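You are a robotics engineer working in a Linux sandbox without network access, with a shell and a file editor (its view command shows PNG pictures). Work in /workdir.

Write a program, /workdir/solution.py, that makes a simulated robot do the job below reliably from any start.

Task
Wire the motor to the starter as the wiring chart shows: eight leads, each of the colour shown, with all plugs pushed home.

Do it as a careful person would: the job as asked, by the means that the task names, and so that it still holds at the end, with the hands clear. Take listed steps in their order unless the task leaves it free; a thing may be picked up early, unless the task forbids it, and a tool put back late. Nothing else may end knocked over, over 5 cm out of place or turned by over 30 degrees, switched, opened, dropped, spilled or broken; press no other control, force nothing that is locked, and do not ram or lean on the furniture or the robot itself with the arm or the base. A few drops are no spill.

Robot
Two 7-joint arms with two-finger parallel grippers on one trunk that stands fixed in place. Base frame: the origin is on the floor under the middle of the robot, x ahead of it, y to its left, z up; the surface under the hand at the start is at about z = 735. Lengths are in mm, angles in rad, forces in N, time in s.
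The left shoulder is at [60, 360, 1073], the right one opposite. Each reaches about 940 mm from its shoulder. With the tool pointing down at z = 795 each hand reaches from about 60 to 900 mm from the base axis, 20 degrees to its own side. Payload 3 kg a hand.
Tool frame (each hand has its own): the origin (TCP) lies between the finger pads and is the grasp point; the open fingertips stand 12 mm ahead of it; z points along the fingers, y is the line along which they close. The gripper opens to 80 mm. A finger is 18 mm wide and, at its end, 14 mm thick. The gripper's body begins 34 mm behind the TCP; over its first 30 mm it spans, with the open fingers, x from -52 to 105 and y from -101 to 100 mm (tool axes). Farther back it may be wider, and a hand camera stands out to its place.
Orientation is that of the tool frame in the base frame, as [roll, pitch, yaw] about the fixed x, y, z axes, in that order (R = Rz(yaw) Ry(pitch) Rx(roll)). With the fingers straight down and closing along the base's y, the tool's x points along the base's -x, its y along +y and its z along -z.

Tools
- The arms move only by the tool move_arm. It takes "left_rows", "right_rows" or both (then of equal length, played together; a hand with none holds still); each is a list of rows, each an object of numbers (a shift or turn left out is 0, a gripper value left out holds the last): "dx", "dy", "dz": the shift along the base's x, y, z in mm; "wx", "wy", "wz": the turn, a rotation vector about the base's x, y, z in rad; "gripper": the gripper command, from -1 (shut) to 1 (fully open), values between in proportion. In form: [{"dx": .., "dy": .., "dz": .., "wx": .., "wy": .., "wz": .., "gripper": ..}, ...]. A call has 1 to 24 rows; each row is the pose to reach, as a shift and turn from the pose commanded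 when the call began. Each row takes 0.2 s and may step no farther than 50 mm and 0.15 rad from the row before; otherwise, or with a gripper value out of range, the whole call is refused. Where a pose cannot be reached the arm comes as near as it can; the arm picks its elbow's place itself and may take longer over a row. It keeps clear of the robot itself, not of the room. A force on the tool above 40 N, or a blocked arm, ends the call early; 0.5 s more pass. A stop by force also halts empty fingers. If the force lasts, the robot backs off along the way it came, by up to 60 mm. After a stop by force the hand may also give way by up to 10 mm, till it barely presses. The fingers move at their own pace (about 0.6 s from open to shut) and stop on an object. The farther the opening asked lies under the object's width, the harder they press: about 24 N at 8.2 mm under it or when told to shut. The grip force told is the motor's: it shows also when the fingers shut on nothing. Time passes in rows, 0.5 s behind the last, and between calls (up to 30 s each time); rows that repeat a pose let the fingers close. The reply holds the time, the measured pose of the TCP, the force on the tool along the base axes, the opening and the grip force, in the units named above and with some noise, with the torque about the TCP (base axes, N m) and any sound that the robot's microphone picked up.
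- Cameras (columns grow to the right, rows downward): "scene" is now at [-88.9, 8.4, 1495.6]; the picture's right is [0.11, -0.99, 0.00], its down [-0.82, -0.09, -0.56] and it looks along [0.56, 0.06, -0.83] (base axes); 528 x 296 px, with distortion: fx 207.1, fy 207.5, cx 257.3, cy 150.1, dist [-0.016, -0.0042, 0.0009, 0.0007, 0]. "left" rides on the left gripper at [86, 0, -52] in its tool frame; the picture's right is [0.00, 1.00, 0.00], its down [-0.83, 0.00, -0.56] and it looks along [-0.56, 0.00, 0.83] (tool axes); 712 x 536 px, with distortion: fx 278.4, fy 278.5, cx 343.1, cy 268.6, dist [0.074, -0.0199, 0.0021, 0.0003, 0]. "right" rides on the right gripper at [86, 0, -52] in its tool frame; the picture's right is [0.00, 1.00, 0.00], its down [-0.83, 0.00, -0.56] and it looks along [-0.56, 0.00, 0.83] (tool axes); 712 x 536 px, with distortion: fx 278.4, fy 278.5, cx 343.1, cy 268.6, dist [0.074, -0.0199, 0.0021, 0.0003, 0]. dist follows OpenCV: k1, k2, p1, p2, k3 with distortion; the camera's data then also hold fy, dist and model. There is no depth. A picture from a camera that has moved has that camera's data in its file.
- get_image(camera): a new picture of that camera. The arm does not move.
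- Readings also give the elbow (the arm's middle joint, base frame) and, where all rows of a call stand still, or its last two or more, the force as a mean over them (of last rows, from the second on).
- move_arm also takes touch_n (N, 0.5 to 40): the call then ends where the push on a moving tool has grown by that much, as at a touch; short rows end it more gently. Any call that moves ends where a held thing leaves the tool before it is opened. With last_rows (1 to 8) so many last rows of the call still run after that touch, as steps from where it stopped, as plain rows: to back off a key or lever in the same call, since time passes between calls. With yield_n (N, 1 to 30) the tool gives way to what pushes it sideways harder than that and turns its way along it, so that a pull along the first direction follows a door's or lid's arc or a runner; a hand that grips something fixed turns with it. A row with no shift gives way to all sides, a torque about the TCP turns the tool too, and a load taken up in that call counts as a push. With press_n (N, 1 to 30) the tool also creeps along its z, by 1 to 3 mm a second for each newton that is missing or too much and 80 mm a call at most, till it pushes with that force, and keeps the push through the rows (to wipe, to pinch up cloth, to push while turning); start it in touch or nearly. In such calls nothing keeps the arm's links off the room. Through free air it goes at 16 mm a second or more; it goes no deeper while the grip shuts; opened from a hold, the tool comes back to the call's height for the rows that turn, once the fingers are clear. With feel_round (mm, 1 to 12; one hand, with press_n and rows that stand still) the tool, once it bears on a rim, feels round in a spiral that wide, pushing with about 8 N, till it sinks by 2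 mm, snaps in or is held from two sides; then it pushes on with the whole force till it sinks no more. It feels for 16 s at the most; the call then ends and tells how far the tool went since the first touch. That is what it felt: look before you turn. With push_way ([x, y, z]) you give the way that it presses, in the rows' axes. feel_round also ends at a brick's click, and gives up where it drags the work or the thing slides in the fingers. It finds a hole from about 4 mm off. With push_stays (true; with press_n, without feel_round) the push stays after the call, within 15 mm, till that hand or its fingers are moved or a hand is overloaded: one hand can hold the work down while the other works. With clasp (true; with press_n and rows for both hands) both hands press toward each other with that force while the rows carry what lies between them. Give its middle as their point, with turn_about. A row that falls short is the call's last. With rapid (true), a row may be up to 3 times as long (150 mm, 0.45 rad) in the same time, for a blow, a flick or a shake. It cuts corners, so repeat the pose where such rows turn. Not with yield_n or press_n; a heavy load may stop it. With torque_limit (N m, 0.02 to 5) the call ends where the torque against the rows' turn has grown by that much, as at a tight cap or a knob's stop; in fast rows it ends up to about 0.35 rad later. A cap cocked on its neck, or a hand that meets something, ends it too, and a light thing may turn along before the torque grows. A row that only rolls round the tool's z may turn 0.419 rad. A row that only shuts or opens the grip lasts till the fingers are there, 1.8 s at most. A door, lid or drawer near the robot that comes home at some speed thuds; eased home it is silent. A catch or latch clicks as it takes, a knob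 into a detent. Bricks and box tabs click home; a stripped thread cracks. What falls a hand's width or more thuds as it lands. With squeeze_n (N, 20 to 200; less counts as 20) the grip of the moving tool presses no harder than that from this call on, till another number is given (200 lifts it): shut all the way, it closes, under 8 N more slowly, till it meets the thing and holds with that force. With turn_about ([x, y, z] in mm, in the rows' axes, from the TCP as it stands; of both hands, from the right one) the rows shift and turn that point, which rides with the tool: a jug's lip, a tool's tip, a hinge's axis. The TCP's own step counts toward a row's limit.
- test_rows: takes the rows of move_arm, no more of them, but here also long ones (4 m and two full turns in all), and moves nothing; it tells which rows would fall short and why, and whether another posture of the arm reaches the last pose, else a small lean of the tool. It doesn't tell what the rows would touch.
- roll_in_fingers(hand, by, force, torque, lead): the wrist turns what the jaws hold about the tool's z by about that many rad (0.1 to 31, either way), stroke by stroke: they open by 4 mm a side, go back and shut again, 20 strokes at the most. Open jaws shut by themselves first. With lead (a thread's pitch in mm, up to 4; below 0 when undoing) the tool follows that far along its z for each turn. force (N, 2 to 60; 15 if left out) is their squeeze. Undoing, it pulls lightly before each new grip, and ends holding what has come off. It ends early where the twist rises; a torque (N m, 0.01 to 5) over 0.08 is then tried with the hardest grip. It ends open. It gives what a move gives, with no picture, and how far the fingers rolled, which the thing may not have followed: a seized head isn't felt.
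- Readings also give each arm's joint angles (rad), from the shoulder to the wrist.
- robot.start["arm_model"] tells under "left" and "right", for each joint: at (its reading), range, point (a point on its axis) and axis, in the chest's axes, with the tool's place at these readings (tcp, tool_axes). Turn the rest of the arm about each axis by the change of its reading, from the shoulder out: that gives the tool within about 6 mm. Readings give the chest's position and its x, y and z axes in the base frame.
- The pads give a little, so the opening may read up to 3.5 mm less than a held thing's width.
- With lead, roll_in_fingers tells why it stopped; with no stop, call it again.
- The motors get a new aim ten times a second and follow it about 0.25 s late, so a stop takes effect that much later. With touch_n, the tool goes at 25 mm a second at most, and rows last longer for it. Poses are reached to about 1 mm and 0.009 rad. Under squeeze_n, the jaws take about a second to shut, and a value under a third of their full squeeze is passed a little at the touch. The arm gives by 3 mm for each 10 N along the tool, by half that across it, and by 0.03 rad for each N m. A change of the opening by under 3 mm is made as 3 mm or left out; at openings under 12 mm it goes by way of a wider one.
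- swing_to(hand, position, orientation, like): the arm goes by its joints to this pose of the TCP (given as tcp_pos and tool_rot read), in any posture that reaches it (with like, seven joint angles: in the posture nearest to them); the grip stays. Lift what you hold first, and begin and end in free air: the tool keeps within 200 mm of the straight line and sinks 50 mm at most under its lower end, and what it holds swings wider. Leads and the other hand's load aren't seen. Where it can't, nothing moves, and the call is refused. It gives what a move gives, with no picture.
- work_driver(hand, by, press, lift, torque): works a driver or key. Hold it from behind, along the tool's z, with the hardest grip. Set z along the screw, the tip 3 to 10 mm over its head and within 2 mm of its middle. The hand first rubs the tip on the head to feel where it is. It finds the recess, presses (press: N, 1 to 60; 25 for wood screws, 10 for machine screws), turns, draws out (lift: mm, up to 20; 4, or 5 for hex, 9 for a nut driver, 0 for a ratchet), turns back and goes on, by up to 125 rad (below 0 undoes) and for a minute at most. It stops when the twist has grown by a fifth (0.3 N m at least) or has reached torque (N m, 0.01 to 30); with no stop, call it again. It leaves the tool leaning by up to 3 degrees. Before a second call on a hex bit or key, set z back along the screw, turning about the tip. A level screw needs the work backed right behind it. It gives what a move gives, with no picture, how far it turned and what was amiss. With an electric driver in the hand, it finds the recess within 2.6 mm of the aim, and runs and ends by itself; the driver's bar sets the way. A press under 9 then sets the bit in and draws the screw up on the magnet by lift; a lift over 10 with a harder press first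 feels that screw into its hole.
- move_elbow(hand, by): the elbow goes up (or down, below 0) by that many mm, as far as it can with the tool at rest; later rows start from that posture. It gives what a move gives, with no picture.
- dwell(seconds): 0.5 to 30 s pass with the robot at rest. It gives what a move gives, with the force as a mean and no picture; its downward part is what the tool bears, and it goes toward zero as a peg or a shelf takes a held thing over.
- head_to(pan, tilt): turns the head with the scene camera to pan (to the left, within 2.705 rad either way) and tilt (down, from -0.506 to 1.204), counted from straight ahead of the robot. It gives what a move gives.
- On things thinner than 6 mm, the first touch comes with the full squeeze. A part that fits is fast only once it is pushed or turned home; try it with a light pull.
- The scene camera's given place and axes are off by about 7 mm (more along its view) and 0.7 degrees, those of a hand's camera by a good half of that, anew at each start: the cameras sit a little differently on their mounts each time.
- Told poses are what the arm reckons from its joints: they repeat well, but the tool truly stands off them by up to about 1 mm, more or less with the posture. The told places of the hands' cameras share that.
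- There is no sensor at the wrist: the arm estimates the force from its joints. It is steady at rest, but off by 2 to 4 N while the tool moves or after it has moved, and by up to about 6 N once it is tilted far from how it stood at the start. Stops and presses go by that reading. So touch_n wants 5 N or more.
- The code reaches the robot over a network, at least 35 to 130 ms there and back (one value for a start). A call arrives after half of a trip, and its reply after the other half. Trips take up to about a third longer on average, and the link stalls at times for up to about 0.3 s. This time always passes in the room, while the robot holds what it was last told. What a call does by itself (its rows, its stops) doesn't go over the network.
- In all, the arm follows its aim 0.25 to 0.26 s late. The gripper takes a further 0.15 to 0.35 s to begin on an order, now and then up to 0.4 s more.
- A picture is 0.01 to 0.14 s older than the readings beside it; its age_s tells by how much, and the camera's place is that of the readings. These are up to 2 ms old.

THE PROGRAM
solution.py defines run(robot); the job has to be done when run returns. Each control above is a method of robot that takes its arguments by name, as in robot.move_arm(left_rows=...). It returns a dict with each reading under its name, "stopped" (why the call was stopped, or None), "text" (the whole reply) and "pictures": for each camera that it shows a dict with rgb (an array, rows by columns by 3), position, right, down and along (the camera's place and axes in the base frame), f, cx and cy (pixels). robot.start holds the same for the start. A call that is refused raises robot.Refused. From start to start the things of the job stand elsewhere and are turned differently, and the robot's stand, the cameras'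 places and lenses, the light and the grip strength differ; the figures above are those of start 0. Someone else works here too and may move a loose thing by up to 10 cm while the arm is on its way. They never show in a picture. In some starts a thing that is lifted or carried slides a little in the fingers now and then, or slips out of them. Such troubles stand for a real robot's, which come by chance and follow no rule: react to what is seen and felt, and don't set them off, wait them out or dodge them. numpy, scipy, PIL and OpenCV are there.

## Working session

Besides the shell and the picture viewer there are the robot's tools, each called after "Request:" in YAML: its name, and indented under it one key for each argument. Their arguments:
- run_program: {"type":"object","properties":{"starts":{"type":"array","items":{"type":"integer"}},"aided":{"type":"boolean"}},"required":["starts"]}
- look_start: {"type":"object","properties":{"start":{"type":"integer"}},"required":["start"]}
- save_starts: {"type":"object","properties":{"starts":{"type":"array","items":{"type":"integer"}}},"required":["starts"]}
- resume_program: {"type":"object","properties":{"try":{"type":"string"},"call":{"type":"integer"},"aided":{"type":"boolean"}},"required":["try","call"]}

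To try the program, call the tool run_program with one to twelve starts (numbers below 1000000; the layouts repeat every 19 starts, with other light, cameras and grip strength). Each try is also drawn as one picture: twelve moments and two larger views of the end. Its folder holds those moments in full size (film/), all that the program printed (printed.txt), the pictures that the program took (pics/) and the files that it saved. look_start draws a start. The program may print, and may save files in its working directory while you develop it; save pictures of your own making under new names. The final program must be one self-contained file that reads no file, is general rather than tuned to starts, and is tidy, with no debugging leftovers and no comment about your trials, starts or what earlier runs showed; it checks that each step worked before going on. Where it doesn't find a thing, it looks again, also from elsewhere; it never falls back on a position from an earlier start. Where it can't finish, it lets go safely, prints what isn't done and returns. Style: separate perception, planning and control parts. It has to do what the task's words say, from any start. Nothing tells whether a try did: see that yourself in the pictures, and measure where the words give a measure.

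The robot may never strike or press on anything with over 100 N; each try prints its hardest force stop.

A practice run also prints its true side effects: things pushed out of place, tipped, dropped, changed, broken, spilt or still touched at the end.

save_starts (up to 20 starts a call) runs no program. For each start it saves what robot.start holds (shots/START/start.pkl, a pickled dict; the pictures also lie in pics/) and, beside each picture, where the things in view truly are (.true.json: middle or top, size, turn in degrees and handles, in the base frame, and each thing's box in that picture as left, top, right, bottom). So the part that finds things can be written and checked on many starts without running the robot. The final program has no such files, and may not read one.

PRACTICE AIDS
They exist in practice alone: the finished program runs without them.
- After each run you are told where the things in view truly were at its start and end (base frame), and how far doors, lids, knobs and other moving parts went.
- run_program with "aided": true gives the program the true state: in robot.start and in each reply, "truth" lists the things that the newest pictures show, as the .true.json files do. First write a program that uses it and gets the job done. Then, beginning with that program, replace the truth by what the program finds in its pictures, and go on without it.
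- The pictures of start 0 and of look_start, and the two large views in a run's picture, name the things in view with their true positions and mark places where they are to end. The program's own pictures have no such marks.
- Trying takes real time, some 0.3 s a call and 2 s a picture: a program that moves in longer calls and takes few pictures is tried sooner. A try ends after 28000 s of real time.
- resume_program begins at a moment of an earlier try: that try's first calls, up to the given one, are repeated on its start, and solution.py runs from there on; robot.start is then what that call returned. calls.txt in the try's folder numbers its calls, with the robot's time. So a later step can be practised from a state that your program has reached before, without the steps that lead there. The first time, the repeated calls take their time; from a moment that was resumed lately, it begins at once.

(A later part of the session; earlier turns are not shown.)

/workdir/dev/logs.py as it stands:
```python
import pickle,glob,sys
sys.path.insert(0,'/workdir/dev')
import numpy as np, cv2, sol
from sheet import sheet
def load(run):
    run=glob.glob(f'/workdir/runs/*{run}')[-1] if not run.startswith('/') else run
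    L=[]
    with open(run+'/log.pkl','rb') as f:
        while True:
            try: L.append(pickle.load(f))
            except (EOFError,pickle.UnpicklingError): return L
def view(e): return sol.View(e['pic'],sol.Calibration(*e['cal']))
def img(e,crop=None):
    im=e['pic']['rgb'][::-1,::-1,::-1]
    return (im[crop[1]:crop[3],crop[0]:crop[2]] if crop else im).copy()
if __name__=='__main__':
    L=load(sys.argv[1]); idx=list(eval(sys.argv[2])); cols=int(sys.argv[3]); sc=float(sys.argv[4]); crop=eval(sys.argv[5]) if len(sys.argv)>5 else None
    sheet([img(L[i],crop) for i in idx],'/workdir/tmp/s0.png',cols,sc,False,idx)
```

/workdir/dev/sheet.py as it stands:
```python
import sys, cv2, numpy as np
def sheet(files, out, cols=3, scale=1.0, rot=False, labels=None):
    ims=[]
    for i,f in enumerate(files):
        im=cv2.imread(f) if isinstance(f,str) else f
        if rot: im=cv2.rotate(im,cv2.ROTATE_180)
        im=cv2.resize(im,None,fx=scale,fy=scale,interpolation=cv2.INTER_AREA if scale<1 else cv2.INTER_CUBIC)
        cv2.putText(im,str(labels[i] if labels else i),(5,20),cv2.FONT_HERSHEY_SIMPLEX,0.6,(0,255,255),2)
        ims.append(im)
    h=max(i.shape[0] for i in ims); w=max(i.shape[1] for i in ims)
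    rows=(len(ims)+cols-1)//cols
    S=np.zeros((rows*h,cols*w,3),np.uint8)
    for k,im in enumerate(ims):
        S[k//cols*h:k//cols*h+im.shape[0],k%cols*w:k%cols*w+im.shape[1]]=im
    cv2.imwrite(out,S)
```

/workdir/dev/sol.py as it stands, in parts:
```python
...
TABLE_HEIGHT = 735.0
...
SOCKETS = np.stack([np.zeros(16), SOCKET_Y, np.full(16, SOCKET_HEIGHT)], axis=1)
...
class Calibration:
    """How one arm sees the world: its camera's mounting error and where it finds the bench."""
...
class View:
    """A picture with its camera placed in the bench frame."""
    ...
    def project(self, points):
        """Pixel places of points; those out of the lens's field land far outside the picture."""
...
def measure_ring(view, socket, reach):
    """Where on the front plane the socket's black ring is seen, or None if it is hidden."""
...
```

Request:
run_program:
  starts: [7,8,10,11,12,13,14,15,16,17,18,2]
  aided: true

```text
start 7: the program ran to its end; ended at 1016 s after 687 calls; force stops 0; side effects: none; picture: runs/021_start7/film.png
truly, at the start (base frame, mm): red patch lead middle [455.0, 181.0, 738.0]; red plug middle [564.0, 234.0, 741.0], turned 99.0 degrees; red plug middle [572.0, 162.0, 741.0], turned 98.0 degrees; yellow patch lead middle [388.0, -454.0, 737.0]; yellow plug middle [499.0, -409.0, 741.0], turned 94.0 degrees; yellow plug middle [504.0, -481.0, 741.0], turned 94.0 degrees; blue patch lead middle [453.0, 165.0, 738.0]; blue plug middle [579.0, 199.0, 741.0], turned 89.0 degrees; blue plug middle [554.0, 127.0, 741.0], turned 97.0 degrees; yellow patch lead middle [365.0, 130.0, 739.0]; yellow plug middle [483.0, 162.0, 741.0], turned 95.0 degrees; yellow plug middle [474.0, 84.0, 741.0], turned 84.0 degrees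; blue patch lead middle [366.0, -211.0, 736.0]; blue plug middle [469.0, -151.0, 741.0], turned 103.0 degrees; blue plug middle [485.0, -220.0, 741.0], turned 103.0 degrees; red patch lead middle [463.0, -295.0, 738.0]
truly, at the end (base frame, mm): red patch lead middle [508.0, -23.0, 747.0]; red plug middle [610.0, 71.0, 769.0], turned 91.0 degrees; red plug middle [611.0, -121.0, 769.0], turned 89.0 degrees; yellow patch lead middle [518.0, 66.0, 752.0]; yellow plug middle [610.0, 191.0, 769.0], turned 91.0 degrees; yellow plug middle [612.0, -61.0, 769.0], turned 89.0 degrees; blue patch lead middle [527.0, -40.0, 752.0]; blue plug middle [610.0, 101.0, 769.0], turned 91.0 degrees; blue plug middle [610.0, -181.0, 769.0], turned 89.0 degrees; yellow patch lead middle [527.0, -10.0, 755.0]; yellow plug middle [610.0, 131.0, 769.0], turned 91.0 degrees; yellow plug middle [611.0, -151.0, 769.0], turned 89.0 degrees; blue patch lead middle [519.0, 35.0, 750.0]; blue plug middle [610.0, 161.0, 769.0], turned 91.0 degrees; blue plug middle [611.0, -91.0, 769.0], turned 89.0 degrees; red patch lead middle [519.0, 96.0, 751.0]
Trying again: a red plug left the fingers.
All eight leads are wired as the chart shows, with all plugs home.

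start 8: the program ran to its end; ended at 996 s after 632 calls; force stops 0; side effects: none; picture: runs/021_start8/film.png
truly, at the start (base frame, mm): red patch lead middle [487.0, 349.0, 738.0]; red plug middle [601.0, 384.0, 741.0], turned 89.0 degrees; red plug middle [601.0, 312.0, 741.0], turned 89.0 degrees; yellow patch lead middle [457.0, -234.0, 737.0]; yellow plug middle [575.0, -214.0, 741.0], turned 82.0 degrees; yellow plug middle [565.0, -285.0, 741.0], turned 82.0 degrees; blue patch lead middle [514.0, 310.0, 738.0]; blue plug middle [627.0, 347.0, 741.0], turned 90.0 degrees; blue plug middle [627.0, 275.0, 741.0], turned 90.0 degrees; yellow patch lead middle [473.0, 202.0, 738.0]; yellow plug middle [586.0, 242.0, 741.0], turned 92.0 degrees; yellow plug middle [588.0, 170.0, 741.0], turned 92.0 degrees; blue patch lead middle [420.0, 57.0, 738.0]; blue plug middle [540.0, 67.0, 741.0], turned 78.0 degrees; blue plug middle [523.0, -3.0, 741.0], turned 77.0 degrees; red patch lead middle [447.0, -74.0, 737.0]
truly, at the end (base frame, mm): red patch lead middle [568.0, 245.0, 751.0]; red plug middle [662.0, 119.0, 769.0], turned 89.0 degrees; yellow patch lead middle [576.0, 140.0, 755.0]; yellow plug middle [660.0, -1.0, 769.0], turned 89.0 degrees; blue patch lead middle [577.0, 111.0, 753.0]; blue plug middle [660.0, 252.0, 769.0], turned 91.0 degrees; blue plug middle [660.0, -31.0, 769.0], turned 89.0 degrees; yellow patch lead middle [569.0, 215.0, 751.0]; yellow plug middle [661.0, 89.0, 769.0], turned 89.0 degrees; blue patch lead middle [568.0, 185.0, 754.0]; blue plug middle [661.0, 59.0, 769.0], turned 89.0 degrees; red patch lead middle [559.0, 124.0, 747.0]; red plug middle [660.0, 222.0, 769.0], turned 91.0 degrees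; red plug middle [661.0, 29.0, 769.0], turned 89.0 degrees; green patch lead middle [568.0, 66.0, 752.0]; green plug middle [661.0, 192.0, 769.0], turned 91.0 degrees
All eight leads are wired as the chart shows, with all plugs home.

start 10: the program ran to its end; ended at 1054 s after 686 calls; force stops 0; side effects: none; picture: runs/021_start10/film.png
truly, at the start (base frame, mm): red patch lead middle [356.0, 400.0, 738.0]; red plug middle [482.0, 393.0, 741.0], turned 71.0 degrees; red plug middle [433.0, 305.0, 741.0], turned 58.0 degrees; yellow patch lead middle [334.0, -214.0, 737.0]; yellow plug middle [453.0, -224.0, 741.0], turned 68.0 degrees; yellow plug middle [425.0, -290.0, 741.0], turned 68.0 degrees; blue patch lead middle [413.0, 310.0, 738.0]; blue plug middle [527.0, 347.0, 741.0], turned 91.0 degrees; blue plug middle [527.0, 275.0, 741.0], turned 90.0 degrees; yellow patch lead middle [382.0, 195.0, 738.0]; yellow plug middle [494.0, 237.0, 741.0], turned 93.0 degrees; yellow plug middle [498.0, 165.0, 741.0], turned 93.0 degrees; blue patch lead middle [346.0, -68.0, 738.0]; blue plug middle [435.0, 14.0, 741.0], turned 115.0 degrees; blue plug middle [463.0, -52.0, 741.0], turned 117.0 degrees; red patch lead middle [397.0, -115.0, 738.0]
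truly, at the end (base frame, mm): red patch lead middle [468.0, 244.0, 751.0]; red plug middle [560.0, 118.0, 769.0], turned 89.0 degrees; yellow patch lead middle [468.0, 215.0, 752.0]; yellow plug middle [560.0, 88.0, 769.0], turned 89.0 degrees; blue patch lead middle [469.0, 186.0, 748.0]; blue plug middle [560.0, 58.0, 769.0], turned 89.0 degrees; yellow patch lead middle [477.0, 140.0, 757.0]; yellow plug middle [560.0, -2.0, 769.0], turned 90.0 degrees; blue patch lead middle [478.0, 110.0, 751.0]; blue plug middle [561.0, 251.0, 769.0], turned 91.0 degrees; blue plug middle [560.0, -32.0, 769.0], turned 90.0 degrees; red patch lead middle [458.0, 127.0, 749.0]; red plug middle [561.0, 221.0, 769.0], turned 91.0 degrees; red plug middle [560.0, 28.0, 769.0], turned 90.0 degrees; green patch lead middle [468.0, 65.0, 752.0]; green plug middle [561.0, 191.0, 769.0], turned 91.0 degrees
Trying again: the right hand did not get where it was sent.
All eight leads are wired as the chart shows, with all plugs home.

start 11: the program ran to its end; ended at 56 s after 38 calls; force stops 0; side effects: none; picture: runs/021_start11/film.png
truly, at the start (base frame, mm): red patch lead middle [489.0, 383.0, 738.0]; red plug middle [607.0, 360.0, 741.0], turned 61.0 degrees; red plug middle [572.0, 297.0, 741.0], turned 61.0 degrees; yellow patch lead middle [435.0, -319.0, 737.0]; yellow plug middle [553.0, -303.0, 741.0], turned 81.0 degrees; yellow plug middle [541.0, -373.0, 741.0], turned 81.0 degrees; blue patch lead middle [490.0, 246.0, 738.0]; blue plug middle [609.0, 251.0, 741.0], turned 75.0 degrees; blue plug middle [590.0, 181.0, 741.0], turned 75.0 degrees; yellow patch lead middle [484.0, 111.0, 738.0]; yellow plug middle [600.0, 141.0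, 741.0], turned 87.0 degrees; yellow plug middle [596.0, 69.0, 741.0], turned 87.0 degrees; blue patch lead middle [410.0, -66.0, 737.0]; blue plug middle [528.0, -41.0, 741.0], turned 91.0 degrees; blue plug middle [518.0, -108.0, 741.0], turned 83.0 degrees; red patch lead middle [503.0, -223.0, 738.0]
truly, at the end (base frame, mm): red patch lead middle [489.0, 383.0, 738.0]; red plug middle [607.0, 360.0, 741.0], turned 61.0 degrees; red plug middle [572.0, 297.0, 741.0], turned 61.0 degrees; yellow patch lead middle [435.0, -319.0, 737.0]; yellow plug middle [553.0, -303.0, 741.0], turned 81.0 degrees; yellow plug middle [541.0, -373.0, 741.0], turned 81.0 degrees; blue patch lead middle [490.0, 246.0, 738.0]; blue plug middle [609.0, 251.0, 741.0], turned 75.0 degrees; blue plug middle [590.0, 181.0, 741.0], turned 75.0 degrees; yellow patch lead middle [484.0, 111.0, 738.0]; yellow plug middle [600.0, 141.0, 741.0], turned 87.0 degrees; yellow plug middle [596.0, 69.0, 741.0], turned 87.0 degrees; blue patch lead middle [410.0, -66.0, 737.0]; blue plug middle [528.0, -41.0, 741.0], turned 91.0 degrees; blue plug middle [518.0, -108.0, 741.0], turned 83.0 degrees; red patch lead middle [503.0, -223.0, 738.0]
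Giving up: the left camera could not be calibrated.
Not done: no plug is home in sockets [1, 2, 3, 4, 5, 6, 7, 8, 9, 10, 11, 12, 13, 14, 15, 16], counted from the left.

start 12: the program ran to its end; ended at 990 s after 687 calls; force stops 0; side effects: none; picture: runs/021_start12/film.png
truly, at the start (base frame, mm): red patch lead middle [561.0, 376.0, 738.0]; red plug middle [678.0, 408.0, 741.0], turned 88.0 degrees; red plug middle [671.0, 335.0, 741.0], turned 91.0 degrees; yellow patch lead middle [487.0, -355.0, 737.0]; yellow plug middle [569.0, -268.0, 741.0], turned 120.0 degrees; yellow plug middle [604.0, -330.0, 741.0], turned 120.0 degrees; blue patch lead middle [547.0, 247.0, 738.0]; blue plug middle [659.0, 287.0, 741.0], turned 92.0 degrees; blue plug middle [662.0, 214.0, 741.0], turned 92.0 degrees; yellow patch lead middle [451.0, 195.0, 735.0]; yellow plug middle [558.0, 248.0, 741.0], turned 99.0 degrees; yellow plug middle [569.0, 178.0, 741.0], turned 99.0 degrees; blue patch lead middle [476.0, -48.0, 737.0]; blue plug middle [594.0, -32.0, 741.0], turned 80.0 degrees; blue plug middle [582.0, -102.0, 741.0], turned 80.0 degrees; red patch lead middle [533.0, -190.0, 738.0]
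truly, at the end (base frame, mm): red patch lead middle [608.0, 75.0, 748.0]; red plug middle [710.0, 172.0, 769.0], turned 91.0 degrees; red plug middle [710.0, -21.0, 769.0], turned 89.0 degrees; yellow patch lead middle [626.0, 90.0, 757.0]; yellow plug middle [710.0, 232.0, 769.0], turned 90.0 degrees; yellow plug middle [710.0, -51.0, 769.0], turned 89.0 degrees; blue patch lead middle [619.0, 135.0, 749.0]; blue plug middle [711.0, 9.0, 769.0], turned 89.0 degrees; yellow patch lead middle [618.0, 165.0, 753.0]; yellow plug middle [711.0, 39.0, 769.0], turned 89.0 degrees; blue patch lead middle [626.0, 61.0, 758.0]; blue plug middle [710.0, 202.0, 769.0], turned 90.0 degrees; blue plug middle [710.0, -81.0, 769.0], turned 89.0 degrees; red patch lead middle [618.0, 196.0, 752.0]; red plug middle [711.0, 69.0, 769.0], turned 89.0 degrees; green patch lead middle [621.0, 12.0, 751.0]
Trying again: something is in the fingers' way.
All eight leads are wired as the chart shows, with all plugs home.

start 13: the program ran to its end; ended at 913 s after 629 calls; force stops 0; side effects: none; picture: runs/021_start13/film.png
truly, at the start (base frame, mm): red patch lead middle [490.0, 485.0, 738.0]; red plug middle [608.0, 463.0, 741.0], turned 61.0 degrees; red plug middle [573.0, 400.0, 741.0], turned 61.0 degrees; yellow patch lead middle [508.0, -292.0, 738.0]; yellow plug middle [623.0, -258.0, 741.0], turned 89.0 degrees; yellow plug middle [622.0, -330.0, 741.0], turned 89.0 degrees; blue patch lead middle [501.0, 314.0, 738.0]; blue plug middle [614.0, 352.0, 741.0], turned 91.0 degrees; blue plug middle [616.0, 280.0, 741.0], turned 91.0 degrees; yellow patch lead middle [413.0, 278.0, 737.0]; yellow plug middle [529.0, 306.0, 741.0], turned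 87.0 degrees; yellow plug middle [524.0, 235.0, 741.0], turned 86.0 degrees; blue patch lead middle [506.0, 15.0, 738.0]; blue plug middle [625.0, 7.0, 741.0], turned 69.0 degrees; blue plug middle [599.0, -60.0, 741.0], turned 69.0 degrees; red patch lead middle [460.0, -122.0, 738.0]
truly, at the end (base frame, mm): red patch lead middle [568.0, 245.0, 755.0]; red plug middle [662.0, 119.0, 769.0], turned 89.0 degrees; yellow patch lead middle [576.0, 140.0, 755.0]; yellow plug middle [660.0, -1.0, 769.0], turned 89.0 degrees; blue patch lead middle [569.0, 184.0, 750.0]; blue plug middle [661.0, 59.0, 769.0], turned 89.0 degrees; yellow patch lead middle [569.0, 215.0, 749.0]; yellow plug middle [662.0, 89.0, 769.0], turned 89.0 degrees; blue patch lead middle [577.0, 110.0, 755.0]; blue plug middle [660.0, -31.0, 769.0], turned 88.0 degrees; red patch lead middle [558.0, 125.0, 749.0]; red plug middle [661.0, 221.0, 769.0], turned 91.0 degrees; red plug middle [661.0, 29.0, 769.0], turned 89.0 degrees; green patch lead middle [567.0, 65.0, 755.0]; green plug middle [661.0, 191.0, 769.0], turned 91.0 degrees; green plug middle [660.0, -61.0, 769.0], turned 89.0 degrees
All eight leads are wired as the chart shows, with all plugs home.

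start 14: the program ran to its end; ended at 1023 s after 708 calls; force stops 2, the hardest at 40 N; side effects: none; picture: runs/021_start14/film.png
truly, at the start (base frame, mm): red patch lead middle [364.0, 404.0, 738.0]; red plug middle [484.0, 393.0, 741.0], turned 68.0 degrees; red plug middle [455.0, 326.0, 741.0], turned 66.0 degrees; yellow patch lead middle [355.0, -278.0, 737.0]; yellow plug middle [462.0, -226.0, 741.0], turned 98.0 degrees; yellow plug middle [473.0, -297.0, 741.0], turned 98.0 degrees; blue patch lead middle [414.0, 311.0, 738.0]; blue plug middle [527.0, 347.0, 741.0], turned 90.0 degrees; blue plug middle [527.0, 275.0, 741.0], turned 90.0 degrees; yellow patch lead middle [385.0, 177.0, 738.0]; yellow plug middle [497.0, 223.0, 741.0], turned 96.0 degrees; yellow plug middle [501.0, 151.0, 741.0], turned 92.0 degrees; blue patch lead middle [291.0, -11.0, 734.0]; blue plug middle [408.0, 12.0, 741.0], turned 84.0 degrees; blue plug middle [400.0, -60.0, 741.0], turned 84.0 degrees; red patch lead middle [339.0, -158.0, 737.0]
truly, at the end (base frame, mm): red patch lead middle [471.0, 244.0, 752.0]; red plug middle [560.0, 371.0, 769.0], turned 91.0 degrees; red plug middle [567.0, 120.0, 769.0], turned 88.0 degrees; yellow patch lead middle [477.0, 140.0, 754.0]; yellow plug middle [561.0, 281.0, 769.0], turned 91.0 degrees; yellow plug middle [563.0, 0.0, 769.0], turned 88.0 degrees; blue patch lead middle [470.0, 186.0, 750.0]; blue plug middle [561.0, 311.0, 769.0], turned 91.0 degrees; blue plug middle [565.0, 60.0, 769.0], turned 88.0 degrees; yellow patch lead middle [471.0, 214.0, 751.0]; yellow plug middle [560.0, 341.0, 769.0], turned 91.0 degrees; yellow plug middle [566.0, 90.0, 769.0], turned 88.0 degrees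; blue patch lead middle [476.0, 111.0, 756.0]; blue plug middle [562.0, 251.0, 769.0], turned 91.0 degrees; blue plug middle [561.0, -30.0, 769.0], turned 88.0 degrees; red patch lead middle [460.0, 124.0, 748.0]
Trying again: the fingers missed a red plug.
All eight leads are wired as the chart shows, with all plugs home.

start 15: the program ran to its end; ended at 1032 s after 676 calls; force stops 0; side effects: none; picture: runs/021_start15/film.png
truly, at the start (base frame, mm): red patch lead middle [468.0, 301.0, 738.0]; red plug middle [569.0, 364.0, 741.0], turned 104.0 degrees; red plug middle [587.0, 294.0, 741.0], turned 104.0 degrees; yellow patch lead middle [479.0, -315.0, 738.0]; yellow plug middle [599.0, -331.0, 741.0], turned 63.0 degrees; yellow plug middle [566.0, -395.0, 741.0], turned 63.0 degrees; blue patch lead middle [495.0, 199.0, 738.0]; blue plug middle [607.0, 239.0, 741.0], turned 92.0 degrees; blue plug middle [610.0, 167.0, 741.0], turned 92.0 degrees; yellow patch lead middle [510.0, 102.0, 738.0]; yellow plug middle [626.0, 131.0, 741.0], turned 86.0 degrees; yellow plug middle [622.0, 59.0, 741.0], turned 86.0 degrees; blue patch lead middle [455.0, -181.0, 738.0]; blue plug middle [533.0, -100.0, 741.0], turned 112.0 degrees; blue plug middle [582.0, -165.0, 741.0], turned 113.0 degrees; red patch lead middle [417.0, -206.0, 737.0]
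truly, at the end (base frame, mm): red patch lead middle [570.0, 145.0, 750.0]; red plug middle [664.0, 20.0, 769.0], turned 88.0 degrees; yellow patch lead middle [602.0, 42.0, 763.0]; yellow plug middle [660.0, 182.0, 769.0], turned 90.0 degrees; yellow plug middle [661.0, -100.0, 769.0], turned -91.0 degrees; blue patch lead middle [570.0, 87.0, 748.0]; blue plug middle [660.0, 212.0, 769.0], turned 91.0 degrees; blue plug middle [662.0, -40.0, 769.0], turned 88.0 degrees; yellow patch lead middle [569.0, 117.0, 750.0]; yellow plug middle [663.0, -10.0, 769.0], turned 88.0 degrees; blue patch lead middle [586.0, 1.0, 758.0]; blue plug middle [660.0, 152.0, 769.0], turned 91.0 degrees; blue plug middle [660.0, -130.0, 769.0], turned 88.0 degrees; red patch lead middle [609.0, 31.0, 760.0]; red plug middle [659.0, 122.0, 768.0], turned 91.0 degrees; red plug middle [662.0, -70.0, 769.0], turned 89.0 degrees
Trying again: a white plug left the fingers.
All eight leads are wired as the chart shows, with all plugs home.

start 16: the program ran to its end; ended at 1205 s after 796 calls; force stops 1, the hardest at 40 N; side effects: none; picture: runs/021_start16/film.png
truly, at the start (base frame, mm): red patch lead middle [435.0, 384.0, 738.0]; red plug middle [550.0, 416.0, 741.0], turned 88.0 degrees; red plug middle [548.0, 344.0, 741.0], turned 88.0 degrees; yellow patch lead middle [351.0, -362.0, 735.0]; yellow plug middle [447.0, -290.0, 741.0], turned 109.0 degrees; yellow plug middle [470.0, -357.0, 741.0], turned 109.0 degrees; blue patch lead middle [422.0, 247.0, 738.0]; blue plug middle [526.0, 306.0, 741.0], turned 102.0 degrees; blue plug middle [541.0, 236.0, 741.0], turned 102.0 degrees; yellow patch lead middle [430.0, 139.0, 738.0]; yellow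 plug middle [530.0, 191.0, 741.0], turned 99.0 degrees; yellow plug middle [554.0, 123.0, 741.0], turned 94.0 degrees; blue patch lead middle [401.0, -91.0, 737.0]; blue plug middle [512.0, -47.0, 741.0], turned 94.0 degrees; blue plug middle [517.0, -119.0, 741.0], turned 94.0 degrees; red patch lead middle [372.0, -177.0, 737.0]
truly, at the end (base frame, mm): red patch lead middle [519.0, 195.0, 748.0]; red plug middle [610.0, 68.0, 769.0], turned 90.0 degrees; yellow patch lead middle [527.0, 89.0, 757.0]; yellow plug middle [611.0, -52.0, 769.0], turned 90.0 degrees; blue patch lead middle [528.0, 61.0, 751.0]; blue plug middle [610.0, 202.0, 769.0], turned 91.0 degrees; blue plug middle [611.0, -82.0, 769.0], turned 89.0 degrees; yellow patch lead middle [519.0, 166.0, 750.0]; yellow plug middle [611.0, 38.0, 769.0], turned 90.0 degrees; blue patch lead middle [519.0, 135.0, 750.0]; blue plug middle [611.0, 8.0, 769.0], turned 90.0 degrees; red patch lead middle [507.0, 75.0, 750.0]; red plug middle [610.0, 172.0, 769.0], turned 90.0 degrees; red plug middle [611.0, -22.0, 769.0], turned 90.0 degrees; green patch lead middle [518.0, 14.0, 754.0]; green plug middle [610.0, 142.0, 769.0], turned 90.0 degrees
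Trying again: a white plug does not go into its socket.
Trying again: a white plug has slid too far in the fingers.
Trying again: the fingers missed a yellow plug.
Trying again: a green plug left the fingers.
All eight leads are wired as the chart shows, with all plugs home.

start 17: the program ran to its end; ended at 1105 s after 754 calls; force stops 0; side effects: none; picture: runs/021_start17/film.png
truly, at the start (base frame, mm): red patch lead middle [454.0, 317.0, 738.0]; red plug middle [574.0, 316.0, 741.0], turned 72.0 degrees; red plug middle [552.0, 247.0, 741.0], turned 72.0 degrees; yellow patch lead middle [446.0, -471.0, 738.0]; yellow plug middle [520.0, -377.0, 741.0], turned 124.0 degrees; yellow plug middle [560.0, -437.0, 741.0], turned 124.0 degrees; blue patch lead middle [431.0, 164.0, 738.0]; blue plug middle [545.0, 197.0, 741.0], turned 88.0 degrees; blue plug middle [543.0, 125.0, 741.0], turned 88.0 degrees; yellow patch lead middle [445.0, 59.0, 738.0]; yellow plug middle [563.0, 81.0, 741.0], turned 83.0 degrees; yellow plug middle [554.0, 9.0, 741.0], turned 83.0 degrees; blue patch lead middle [437.0, -188.0, 738.0]; blue plug middle [545.0, -137.0, 741.0], turned 98.0 degrees; blue plug middle [555.0, -208.0, 741.0], turned 98.0 degrees; red patch lead middle [420.0, -279.0, 738.0]
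truly, at the end (base frame, mm): red patch lead middle [519.0, 94.0, 752.0]; red plug middle [609.0, 221.0, 769.0], turned 91.0 degrees; red plug middle [612.0, -31.0, 769.0], turned 90.0 degrees; yellow patch lead middle [527.0, -10.0, 755.0]; yellow plug middle [611.0, 131.0, 769.0], turned 91.0 degrees; yellow plug middle [611.0, -151.0, 769.0], turned 89.0 degrees; blue patch lead middle [519.0, 35.0, 751.0]; blue plug middle [611.0, 161.0, 769.0], turned 91.0 degrees; blue plug middle [611.0, -91.0, 769.0], turned 89.0 degrees; yellow patch lead middle [518.0, 63.0, 749.0]; yellow plug middle [608.0, 191.0, 769.0], turned 92.0 degrees; yellow plug middle [612.0, -61.0, 769.0], turned 90.0 degrees; blue patch lead middle [527.0, -40.0, 756.0]; blue plug middle [612.0, 101.0, 769.0], turned 91.0 degrees; blue plug middle [610.0, -181.0, 769.0], turned 89.0 degrees; red patch lead middle [509.0, -25.0, 751.0]
Trying again: a yellow plug has slid too far in the fingers.
All eight leads are wired as the chart shows, with all plugs home.

start 18: the program ran to its end; ended at 886 s after 625 calls; force stops 0; side effects: none; picture: runs/021_start18/film.png
truly, at the start (base frame, mm): red patch lead middle [465.0, 351.0, 738.0]; red plug middle [583.0, 372.0, 741.0], turned 83.0 degrees; red plug middle [573.0, 301.0, 741.0], turned 83.0 degrees; yellow patch lead middle [466.0, -285.0, 738.0]; yellow plug middle [581.0, -250.0, 741.0], turned 89.0 degrees; yellow plug middle [580.0, -322.0, 741.0], turned 89.0 degrees; blue patch lead middle [461.0, 189.0, 738.0]; blue plug middle [580.0, 241.0, 741.0], turned 105.0 degrees; blue plug middle [568.0, 161.0, 741.0], turned 94.0 degrees; yellow patch lead middle [448.0, 94.0, 737.0]; yellow plug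 middle [556.0, 120.0, 741.0], turned 83.0 degrees; yellow plug middle [567.0, 51.0, 741.0], turned 83.0 degrees; blue patch lead middle [429.0, -69.0, 739.0]; blue plug middle [548.0, -86.0, 741.0], turned 63.0 degrees; blue plug middle [514.0, -154.0, 741.0], turned 64.0 degrees; red patch lead middle [465.0, -150.0, 738.0]
truly, at the end (base frame, mm): red patch lead middle [569.0, 145.0, 751.0]; red plug middle [663.0, 19.0, 769.0], turned 89.0 degrees; yellow patch lead middle [568.0, 114.0, 756.0]; yellow plug middle [660.0, 241.0, 769.0], turned 90.0 degrees; yellow plug middle [662.0, -11.0, 769.0], turned 89.0 degrees; blue patch lead middle [578.0, 11.0, 751.0]; blue plug middle [660.0, 151.0, 769.0], turned 91.0 degrees; blue plug middle [660.0, -131.0, 769.0], turned 89.0 degrees; yellow patch lead middle [578.0, 41.0, 752.0]; yellow plug middle [660.0, 181.0, 769.0], turned 91.0 degrees; yellow plug middle [661.0, -101.0, 769.0], turned 89.0 degrees; blue patch lead middle [568.0, 84.0, 754.0]; blue plug middle [660.0, 211.0, 769.0], turned 91.0 degrees; blue plug middle [662.0, -41.0, 769.0], turned 89.0 degrees; red patch lead middle [557.0, 25.0, 751.0]; red plug middle [661.0, 121.0, 769.0], turned 91.0 degrees
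All eight leads are wired as the chart shows, with all plugs home.

start 2: the program ran to its end; ended at 1408 s after 971 calls; force stops 2, the hardest at 40 N; side effects: none; picture: runs/021_start2/film.png
truly, at the start (base frame, mm): red patch lead middle [392.0, 282.0, 738.0]; red plug middle [512.0, 303.0, 741.0], turned 82.0 degrees; red plug middle [497.0, 232.0, 741.0], turned 87.0 degrees; yellow patch lead middle [400.0, -410.0, 738.0]; yellow plug middle [513.0, -370.0, 741.0], turned 92.0 degrees; yellow plug middle [515.0, -442.0, 741.0], turned 92.0 degrees; blue patch lead middle [414.0, 161.0, 738.0]; blue plug middle [527.0, 197.0, 741.0], turned 90.0 degrees; blue plug middle [527.0, 125.0, 741.0], turned 90.0 degrees; yellow patch lead middle [329.0, 112.0, 738.0]; yellow plug middle [439.0, 161.0, 741.0], turned 100.0 degrees; yellow plug middle [445.0, 91.0, 741.0], turned 97.0 degrees; blue patch lead middle [370.0, -183.0, 738.0]; blue plug middle [481.0, -138.0, 741.0], turned 94.0 degrees; blue plug middle [487.0, -210.0, 741.0], turned 94.0 degrees; red patch lead middle [381.0, -297.0, 738.0]
truly, at the end (base frame, mm): red patch lead middle [468.0, 95.0, 755.0]; red plug middle [559.0, 221.0, 769.0], turned 91.0 degrees; red plug middle [563.0, -32.0, 769.0], turned 90.0 degrees; yellow patch lead middle [469.0, 63.0, 753.0]; yellow plug middle [560.0, 191.0, 769.0], turned 91.0 degrees; yellow plug middle [563.0, -62.0, 769.0], turned 90.0 degrees; blue patch lead middle [471.0, 34.0, 748.0]; blue plug middle [560.0, 161.0, 769.0], turned 91.0 degrees; blue plug middle [563.0, -92.0, 769.0], turned 90.0 degrees; yellow patch lead middle [479.0, -12.0, 752.0]; yellow plug middle [560.0, 131.0, 769.0], turned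 91.0 degrees; yellow plug middle [563.0, -152.0, 769.0], turned 90.0 degrees; blue patch lead middle [480.0, -42.0, 750.0]; blue plug middle [560.0, 101.0, 769.0], turned 91.0 degrees; blue plug middle [564.0, -182.0, 769.0], turned 90.0 degrees; red patch lead middle [459.0, -26.0, 750.0]
Trying again: a white plug does not go into its socket.
Trying again: a white plug does not go into its socket.
Trying again: a white plug does not go into its socket.
Trying again: a white plug does not go into its socket.
Trying again: a white plug does not go into its socket.
Trying again: a white plug has slid too far in the fingers.
Trying again: a white plug has slid too far in the fingers.
Trying again: a white plug has slid too far in the fingers.
All eight leads are wired as the chart shows, with all plugs home.
```

```bash
cd /workdir && ls runs/021_start15 runs/021_start15/film | tr '\n' ' '; cat runs/021_start11/dev.txt | grep -v "^move" | cut -c1-150 | tr '\n' ';'; head -8 runs/021_start11/dev.txt | cut -c1-150; python3 dev/logs.py 021_start11 "0 1 2 8 9 16" 3 0.6
```

```text
runs/021_start15: calls.txt dev.txt film film.png log.pkl pics printed.txt solution.py  runs/021_start15/film: 00_0s.png 01_43s.png 02_91s.png 03_120s.png 04_169s.png 05_235s.png 06_333s.png 07_456s.png 08_630s.png 09_744s.png 10_886s.png 11_1032s.png PIC 0 left t 5.90;PIC 1 left t 8.50;PIC 2 left t 9.80;PIC 3 left t 11.40;PIC 4 left t 13.60;PIC 5 left t 15.30;PIC 6 left t 16.90;PIC 7 left t 18.70;PIC 8 left t 20.10;cal left None;PIC 9 left t 30.50;PIC 10 left t 31.90;PIC 11 left t 33.70;PIC 12 left t 35.90;PIC 13 left t 37.60;PIC 14 left t 39.30;PIC 15 left t 41.20;PIC 16 left t 42.70;cal left None;move ['right_rows'] [array([ 575. , -151.6,  299.6])]  0 {} 0.80
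move ['right_rows'] [array([ 379.9, -540.2,  325.2])]  0 {} 3.70
move ['left_rows'] [array([380. , 100.2, 215.3])]  0 {} 5.90
PIC 0 left t 5.90
move ['left_rows'] [array([-169.9,  109.3,  149.2])]  0 {} 8.50
PIC 1 left t 8.50
move ['left_rows'] [array([-100.7,  110. ,   60.5])]  0 {} 9.80
PIC 2 left t 9.80Traceback (most recent call last):
  File "/workdir/dev/logs.py", line 17, in <module>
    L=load(sys.argv[1]); idx=list(eval(sys.argv[2])); cols=int(sys.argv[3]); sc=float(sys.argv[4]); crop=eval(sys.argv[5]) if len(sys.argv)>5 else None
                                  ~~~~^^^^^^^^^^^^^
  File "<string>", line 1
    0 1 2 8 9 16
      ^
SyntaxError: invalid syntax
```

View /workdir/tmp/s0.png

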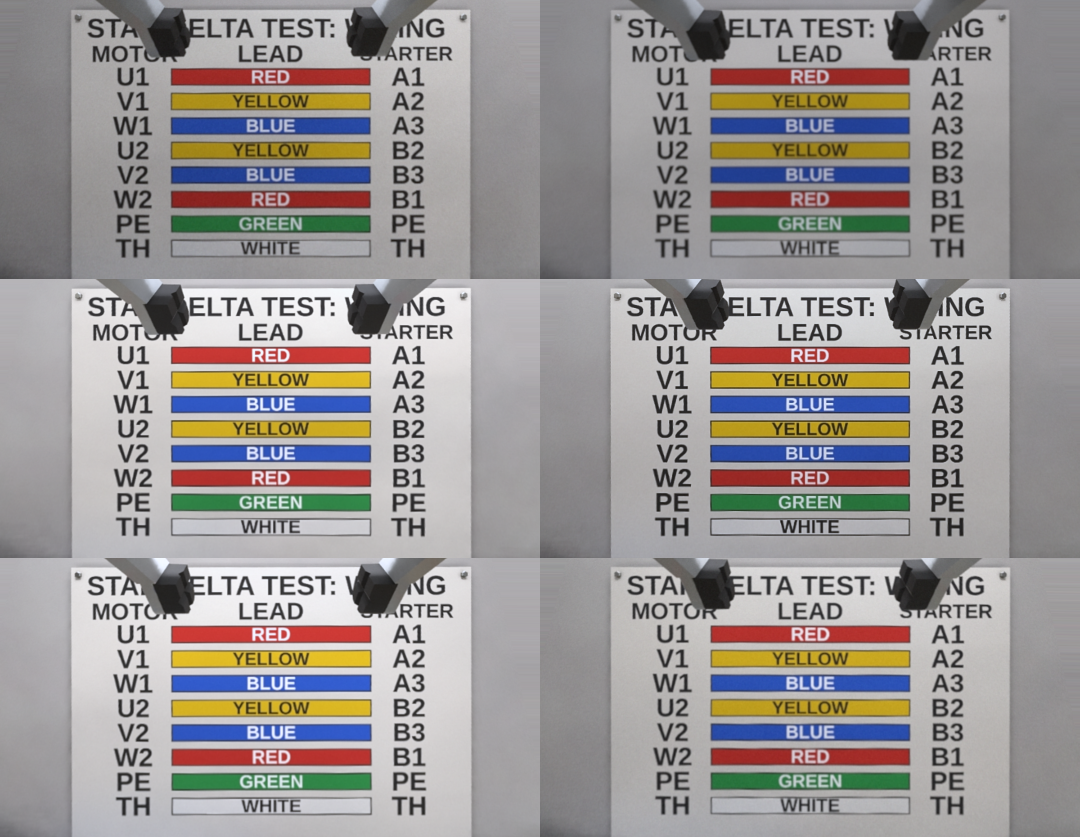

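```bash
cd /workdir && python3 - <<'E'
import sys,pickle; sys.path.insert(0,'dev')
from sol import *
np.set_printoptions(precision=2,suppress=True)
L=[]
with open('runs/021_start11/log.pkl','rb') as f:
    try:
        while True: L.append(pickle.load(f))
    except EOFError: pass
print(L[1]['cal'][1])
T=[]
for k in (0,1,2,8):
    v=View(L[k]['pic'],Calibration(*L[1]['cal'])); im=L[k]['pic']['rgb'][:,:,::-1].copy()
    for q in v.project(SOCKETS): cv2.circle(im,tuple(q.astype(int).tolist()),2,(255,0,255),-1)
    T.append(cv2.resize(im,None,fx=.8,fy=.8,interpolation=cv2.INTER_AREA))
cv2.imwrite('tmp/s0.png',np.vstack([np.hstack(T[:2]),np.hstack(T[2:])]))
E
```

```text
[670.39  42.31 742.43   0.02]
```

View /workdir/tmp/s0.png

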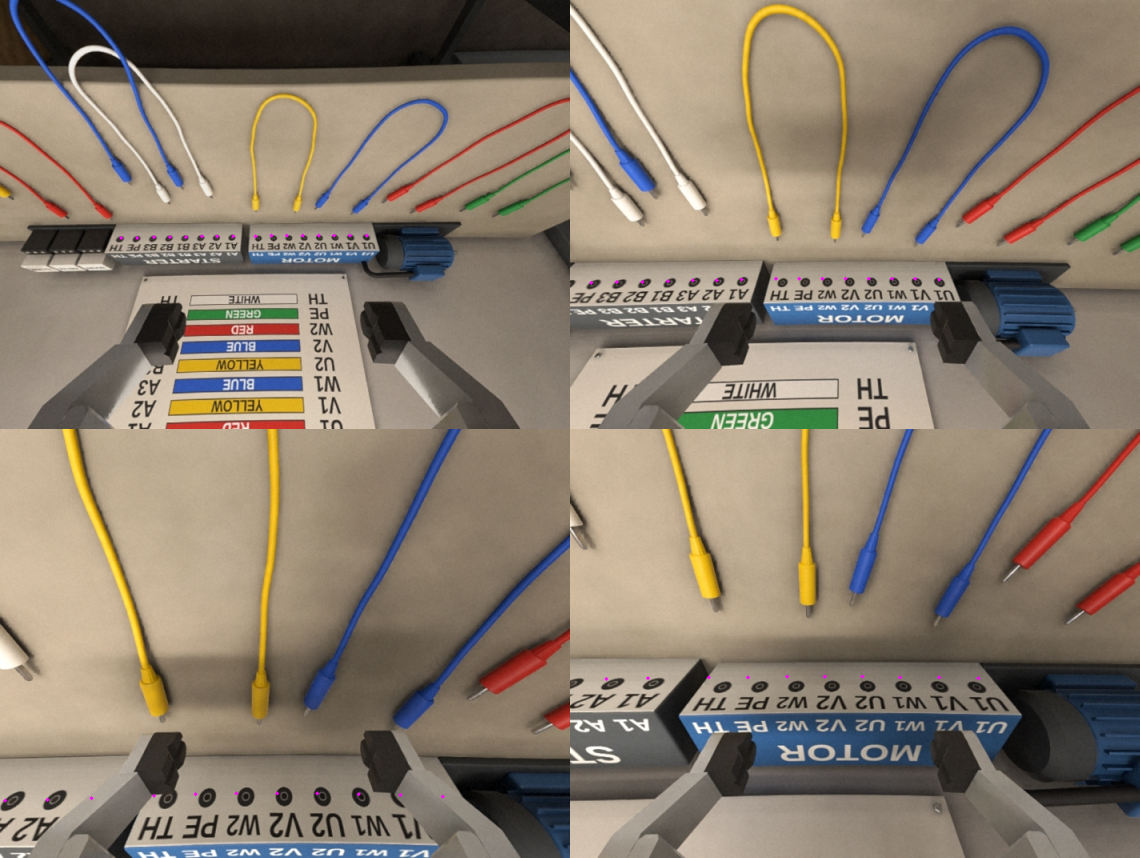

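```bash
cd /workdir && cat > tmp/an8.py <<'E'
import sys,pickle; sys.path.insert(0,'dev')
from sol import *
np.set_printoptions(precision=2,suppress=True,linewidth=180)
L=[]
with open('runs/021_start11/log.pkl','rb') as f:
    try:
        while True: L.append(pickle.load(f))
    except EOFError: pass
guess=Calibration(*L[1]['cal']); pictures=[r['pic'] for r in L[1:9]]
spread = np.array([6.0, 6, 6, 0.015, 0.015, 0.015]); fitted=guess
for reach in (13,8,4):
    seen=[]
    for picture in pictures:
        view = View(picture, fitted)
        rings = {s: ring for s in range(16) if (ring := measure_ring(view, s, reach)) is not None}
        if rings: seen.append((picture, list(rings), view.project(np.array(list(rings.values())))))
    print([len(s[1]) for s in seen])
    def misfit(p):
        trial = Calibration(p[:6], p[6:])
        errors = [(View(picture, trial).project(SOCKETS[sockets]) - pixels).ravel() for picture, sockets, pixels in seen]
        return np.concatenate(errors + [0.3 * p[:6] / spread, [0.1 * (p[8] - TABLE_HEIGHT)]])
    result = least_squares(misfit, np.append(fitted.mount, fitted.bench), loss="soft_l1", f_scale=0.4, x_scale=np.append(spread, [5, 5, 5, 0.01]))
    fitted = Calibration(result.x[:6], result.x[6:], guess.gains); print(result.x,np.mean(np.abs(result.fun[:-7])<1))
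for picture, sockets, pixels in seen: print(sockets,(View(picture, fitted).project(SOCKETS[sockets]) - pixels).T.round(1))
E
python3 tmp/an8.py
```

```text
[15, 6, 10, 8, 8, 9, 13, 9]
[ -2.6   -4.7    3.08  -0.     0.01   0.01 673.52  45.9  735.56  -0.02] 0.532051282051282
[15, 7, 10, 8, 9, 9, 13, 10]
[ -2.54  -4.8    2.91  -0.     0.01   0.01 673.26  45.91 735.62  -0.02] 0.5185185185185185
[15, 7, 7, 7, 9, 9, 10, 9]
[ -2.44  -4.52   2.87   0.     0.01   0.01 672.9   46.25 735.36  -0.02] 0.5753424657534246
[0, 1, 2, 3, 4, 5, 6, 7, 8, 9, 10, 11, 12, 13, 14] [[-1.4 -1.  -0.8 -0.8 -1.1 -1.5 -2.1 -2.9  3.7  2.9  2.   0.7 -0.8 -2.6 -4.4]
 [ 0.3  0.  -0.2 -0.5 -0.8 -1.1 -1.3 -1.5  0.3  0.3  0.1  0.1  0.  -0.2 -0.2]]
[2, 3, 4, 5, 6, 9, 10] [[ 1.5  1.2  0.5 -0.9 -2.4  3.8  0.9]
 [ 0.8  0.6  0.4  0.3  0.1  3.6  3.7]]
[0, 2, 3, 4, 5, 6, 7] [[ 2.   1.9  1.1  0.3 -0.9 -2.  -3.3]
 [ 0.7  0.2  0.1  0.   0.1  0.2  0.3]]
[0, 1, 2, 3, 4, 5, 9] [[-0.7 -0.1  0.3  0.5  0.5  0.   6.5]
 [ 0.7  0.5  0.2 -0.1 -0.6 -1.1  2.6]]
[2, 3, 4, 5, 6, 7, 10, 11, 12] [[ 1.4  1.   0.5 -0.3 -1.1 -2.1  3.1  1.4 -0.4]
 [ 1.1  0.4 -0.1 -0.8 -1.5 -2.1  1.5  1.3  1. ]]
[0, 1, 2, 3, 4, 5, 6, 9, 10] [[-0.2 -0.   0.1 -0.1 -0.4 -1.2 -2.2  5.4  3.7]
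 [ 1.1  0.7  0.3 -0.  -0.2 -0.4 -0.6 -0.4  0.1]]
[3, 4, 5, 6, 7, 10, 11, 12, 13, 14] [[ 0.2 -0.  -0.5 -1.  -1.7  2.2  1.2  0.1 -1.2 -2.3]
 [-1.1 -1.4 -1.8 -2.2 -2.7  1.   0.6  0.2 -0.1 -0.5]]
[0, 1, 2, 3, 4, 5, 6, 8, 9] [[-0.5 -0.   0.2 -0.1 -0.9 -2.2 -3.9  4.7  2.2]
 [ 0.8  0.  -0.8 -1.5 -2.2 -3.1 -4.  -0.5 -0.8]]
```

```bash
cd /workdir && python3 - <<'E'
import sys,pickle,glob
for d in sorted(glob.glob('runs/021_*')+glob.glob('runs/015_*'),key=lambda d:int(d.split('start')[1])):
    out={}
    with open(d+'/log.pkl','rb') as f:
        try:
            for k in range(17):
                r=pickle.load(f)
                for q in r['truth']:
                    if 'motor' in q['name'] or 'starter' in q['name']: out.setdefault(q['name'][-7:],set()).add((*q['centre'],q['yaw'],*q['size']))
        except EOFError: pass
    print(d[5:],out)
E
```

```text
015_start0 {}
015_start1 {}
021_start2 {}
015_start2 {}
015_start3 {}
015_start4 {}
015_start5 {}
015_start6 {}
021_start7 {}
015_start7 {}
021_start8 {}
015_start8 {}
015_start9 {}
021_start10 {}
015_start10 {}
021_start11 {}
021_start12 {}
015_start12 {}
021_start13 {}
021_start14 {}
021_start15 {}
021_start16 {}
021_start17 {}
021_start18 {}
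```

```bash
cd /workdir && python3 - <<'E'
import sys,pickle; sys.path.insert(0,'dev')
from sol import *
np.set_printoptions(precision=2,suppress=True,linewidth=180)
import glob
def load(d,n):
    L=[]
    with open(d+'/log.pkl','rb') as f:
        for k in range(n): L.append(pickle.load(f))
    return L
spread = np.array([6.0, 6, 6, 0.015, 0.015, 0.015])
for d in sorted(glob.glob('runs/021_*')+glob.glob('runs/015_start[0134569]'),key=lambda d:int(d.split('start')[1])):
    L=load(d,9); guess=Calibration(*L[1]['cal']); pictures=[r['pic'] for r in L[1:9]]; fitted=guess; extra=np.zeros(3)
    def place(sockets,e):
        P=SOCKETS[sockets].copy(); m=np.array(sockets)>=8
        P[m]+=np.c_[e[0]-e[2]*(P[m,1]+127),np.full(m.sum(),e[1]),np.zeros(m.sum())]; return P
    for reach in (13,8):
        seen=[]
        for picture in pictures:
            view = View(picture, fitted)
            rings = {s: ring for s in range(16) if (ring := measure_ring(view, s, reach)) is not None}
            if rings: seen.append((picture, list(rings), view.project(np.array(list(rings.values())))))
        def misfit(p):
            trial = Calibration(p[:6], p[6:10])
            errors = [(View(picture, trial).project(place(sockets,p[10:])) - pixels).ravel() for picture, sockets, pixels in seen]
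            return np.concatenate(errors + [0.3 * p[:6] / spread, [0.1 * (p[8] - TABLE_HEIGHT)]])
        result = least_squares(misfit, np.r_[fitted.mount, fitted.bench,extra], loss="soft_l1", f_scale=0.4, x_scale=np.append(spread, [5, 5, 5, 0.01,5,5,.01]))
        fitted = Calibration(result.x[:6], result.x[6:10], guess.gains); extra=result.x[10:]
    print(d[5:],fitted.bench[:3],'%.2f'%np.degrees(fitted.bench[3]),extra[:2],'%.2f'%np.degrees(extra[2]),'%.2f'%np.mean(np.abs(result.fun[:-7])<1))
E
```

```text
015_start0 [572.14 140.9  735.41] 0.10 [-0.14  0.2 ] -0.05 1.00
015_start1 [672.52 139.68 735.9 ] 0.12 [-0.24  0.17] -0.18 0.99
021_start2 [571.37 -10.78 734.85] -0.30 [0.1  0.23] 0.06 1.00
015_start3 [522.    39.91 735.46] 0.18 [-0.14  0.2 ] -0.10 1.00
015_start4 [572.04 139.62 734.51] 0.01 [-0.1   0.23] 0.00 0.97
015_start5 [623.05  90.02 735.77] 0.03 [-0.21  0.12] -0.06 0.99
015_start6 [622.86  -9.33 734.34] 0.14 [ 0.1  -0.16] 0.01 1.00
021_start7 [622.39  -8.92 735.36] -0.06 [-0.03  0.13] -0.04 0.99
021_start8 [671.59 140.85 735.71] 0.07 [-0.06  0.22] 0.03 1.00
015_start9 [572.56  39.78 735.26] -0.05 [-0.05  0.01] -0.05 1.00
021_start10 [570.6  139.46 734.32] -0.14 [0.11 0.13] 0.02 0.93
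021_start11 [677.54  47.64 734.85] 0.71 [-5.92 -7.2 ] -0.69 1.00
021_start12 [722.79  90.32 735.36] -0.23 [0.08 0.1 ] 0.02 0.92
021_start13 [673.31 139.89 735.66] 0.09 [-0.21  0.22] -0.10 1.00
021_start14 [571.84 139.85 733.82] 0.12 [-0.19 -0.43] -0.15 0.99
021_start15 [672.42  40.35 734.4 ] -0.01 [ 0.12 -0.12] 0.06 1.00
021_start16 [622.48  90.44 733.84] -0.23 [ 0.3  -0.07] 0.09 0.98
021_start17 [623.28  -9.54 734.83] 0.13 [0.15 0.1 ] 0.08 0.89
021_start18 [671.24  39.71 735.72] -0.10 [-0.03  0.24] 0.03 1.00
```

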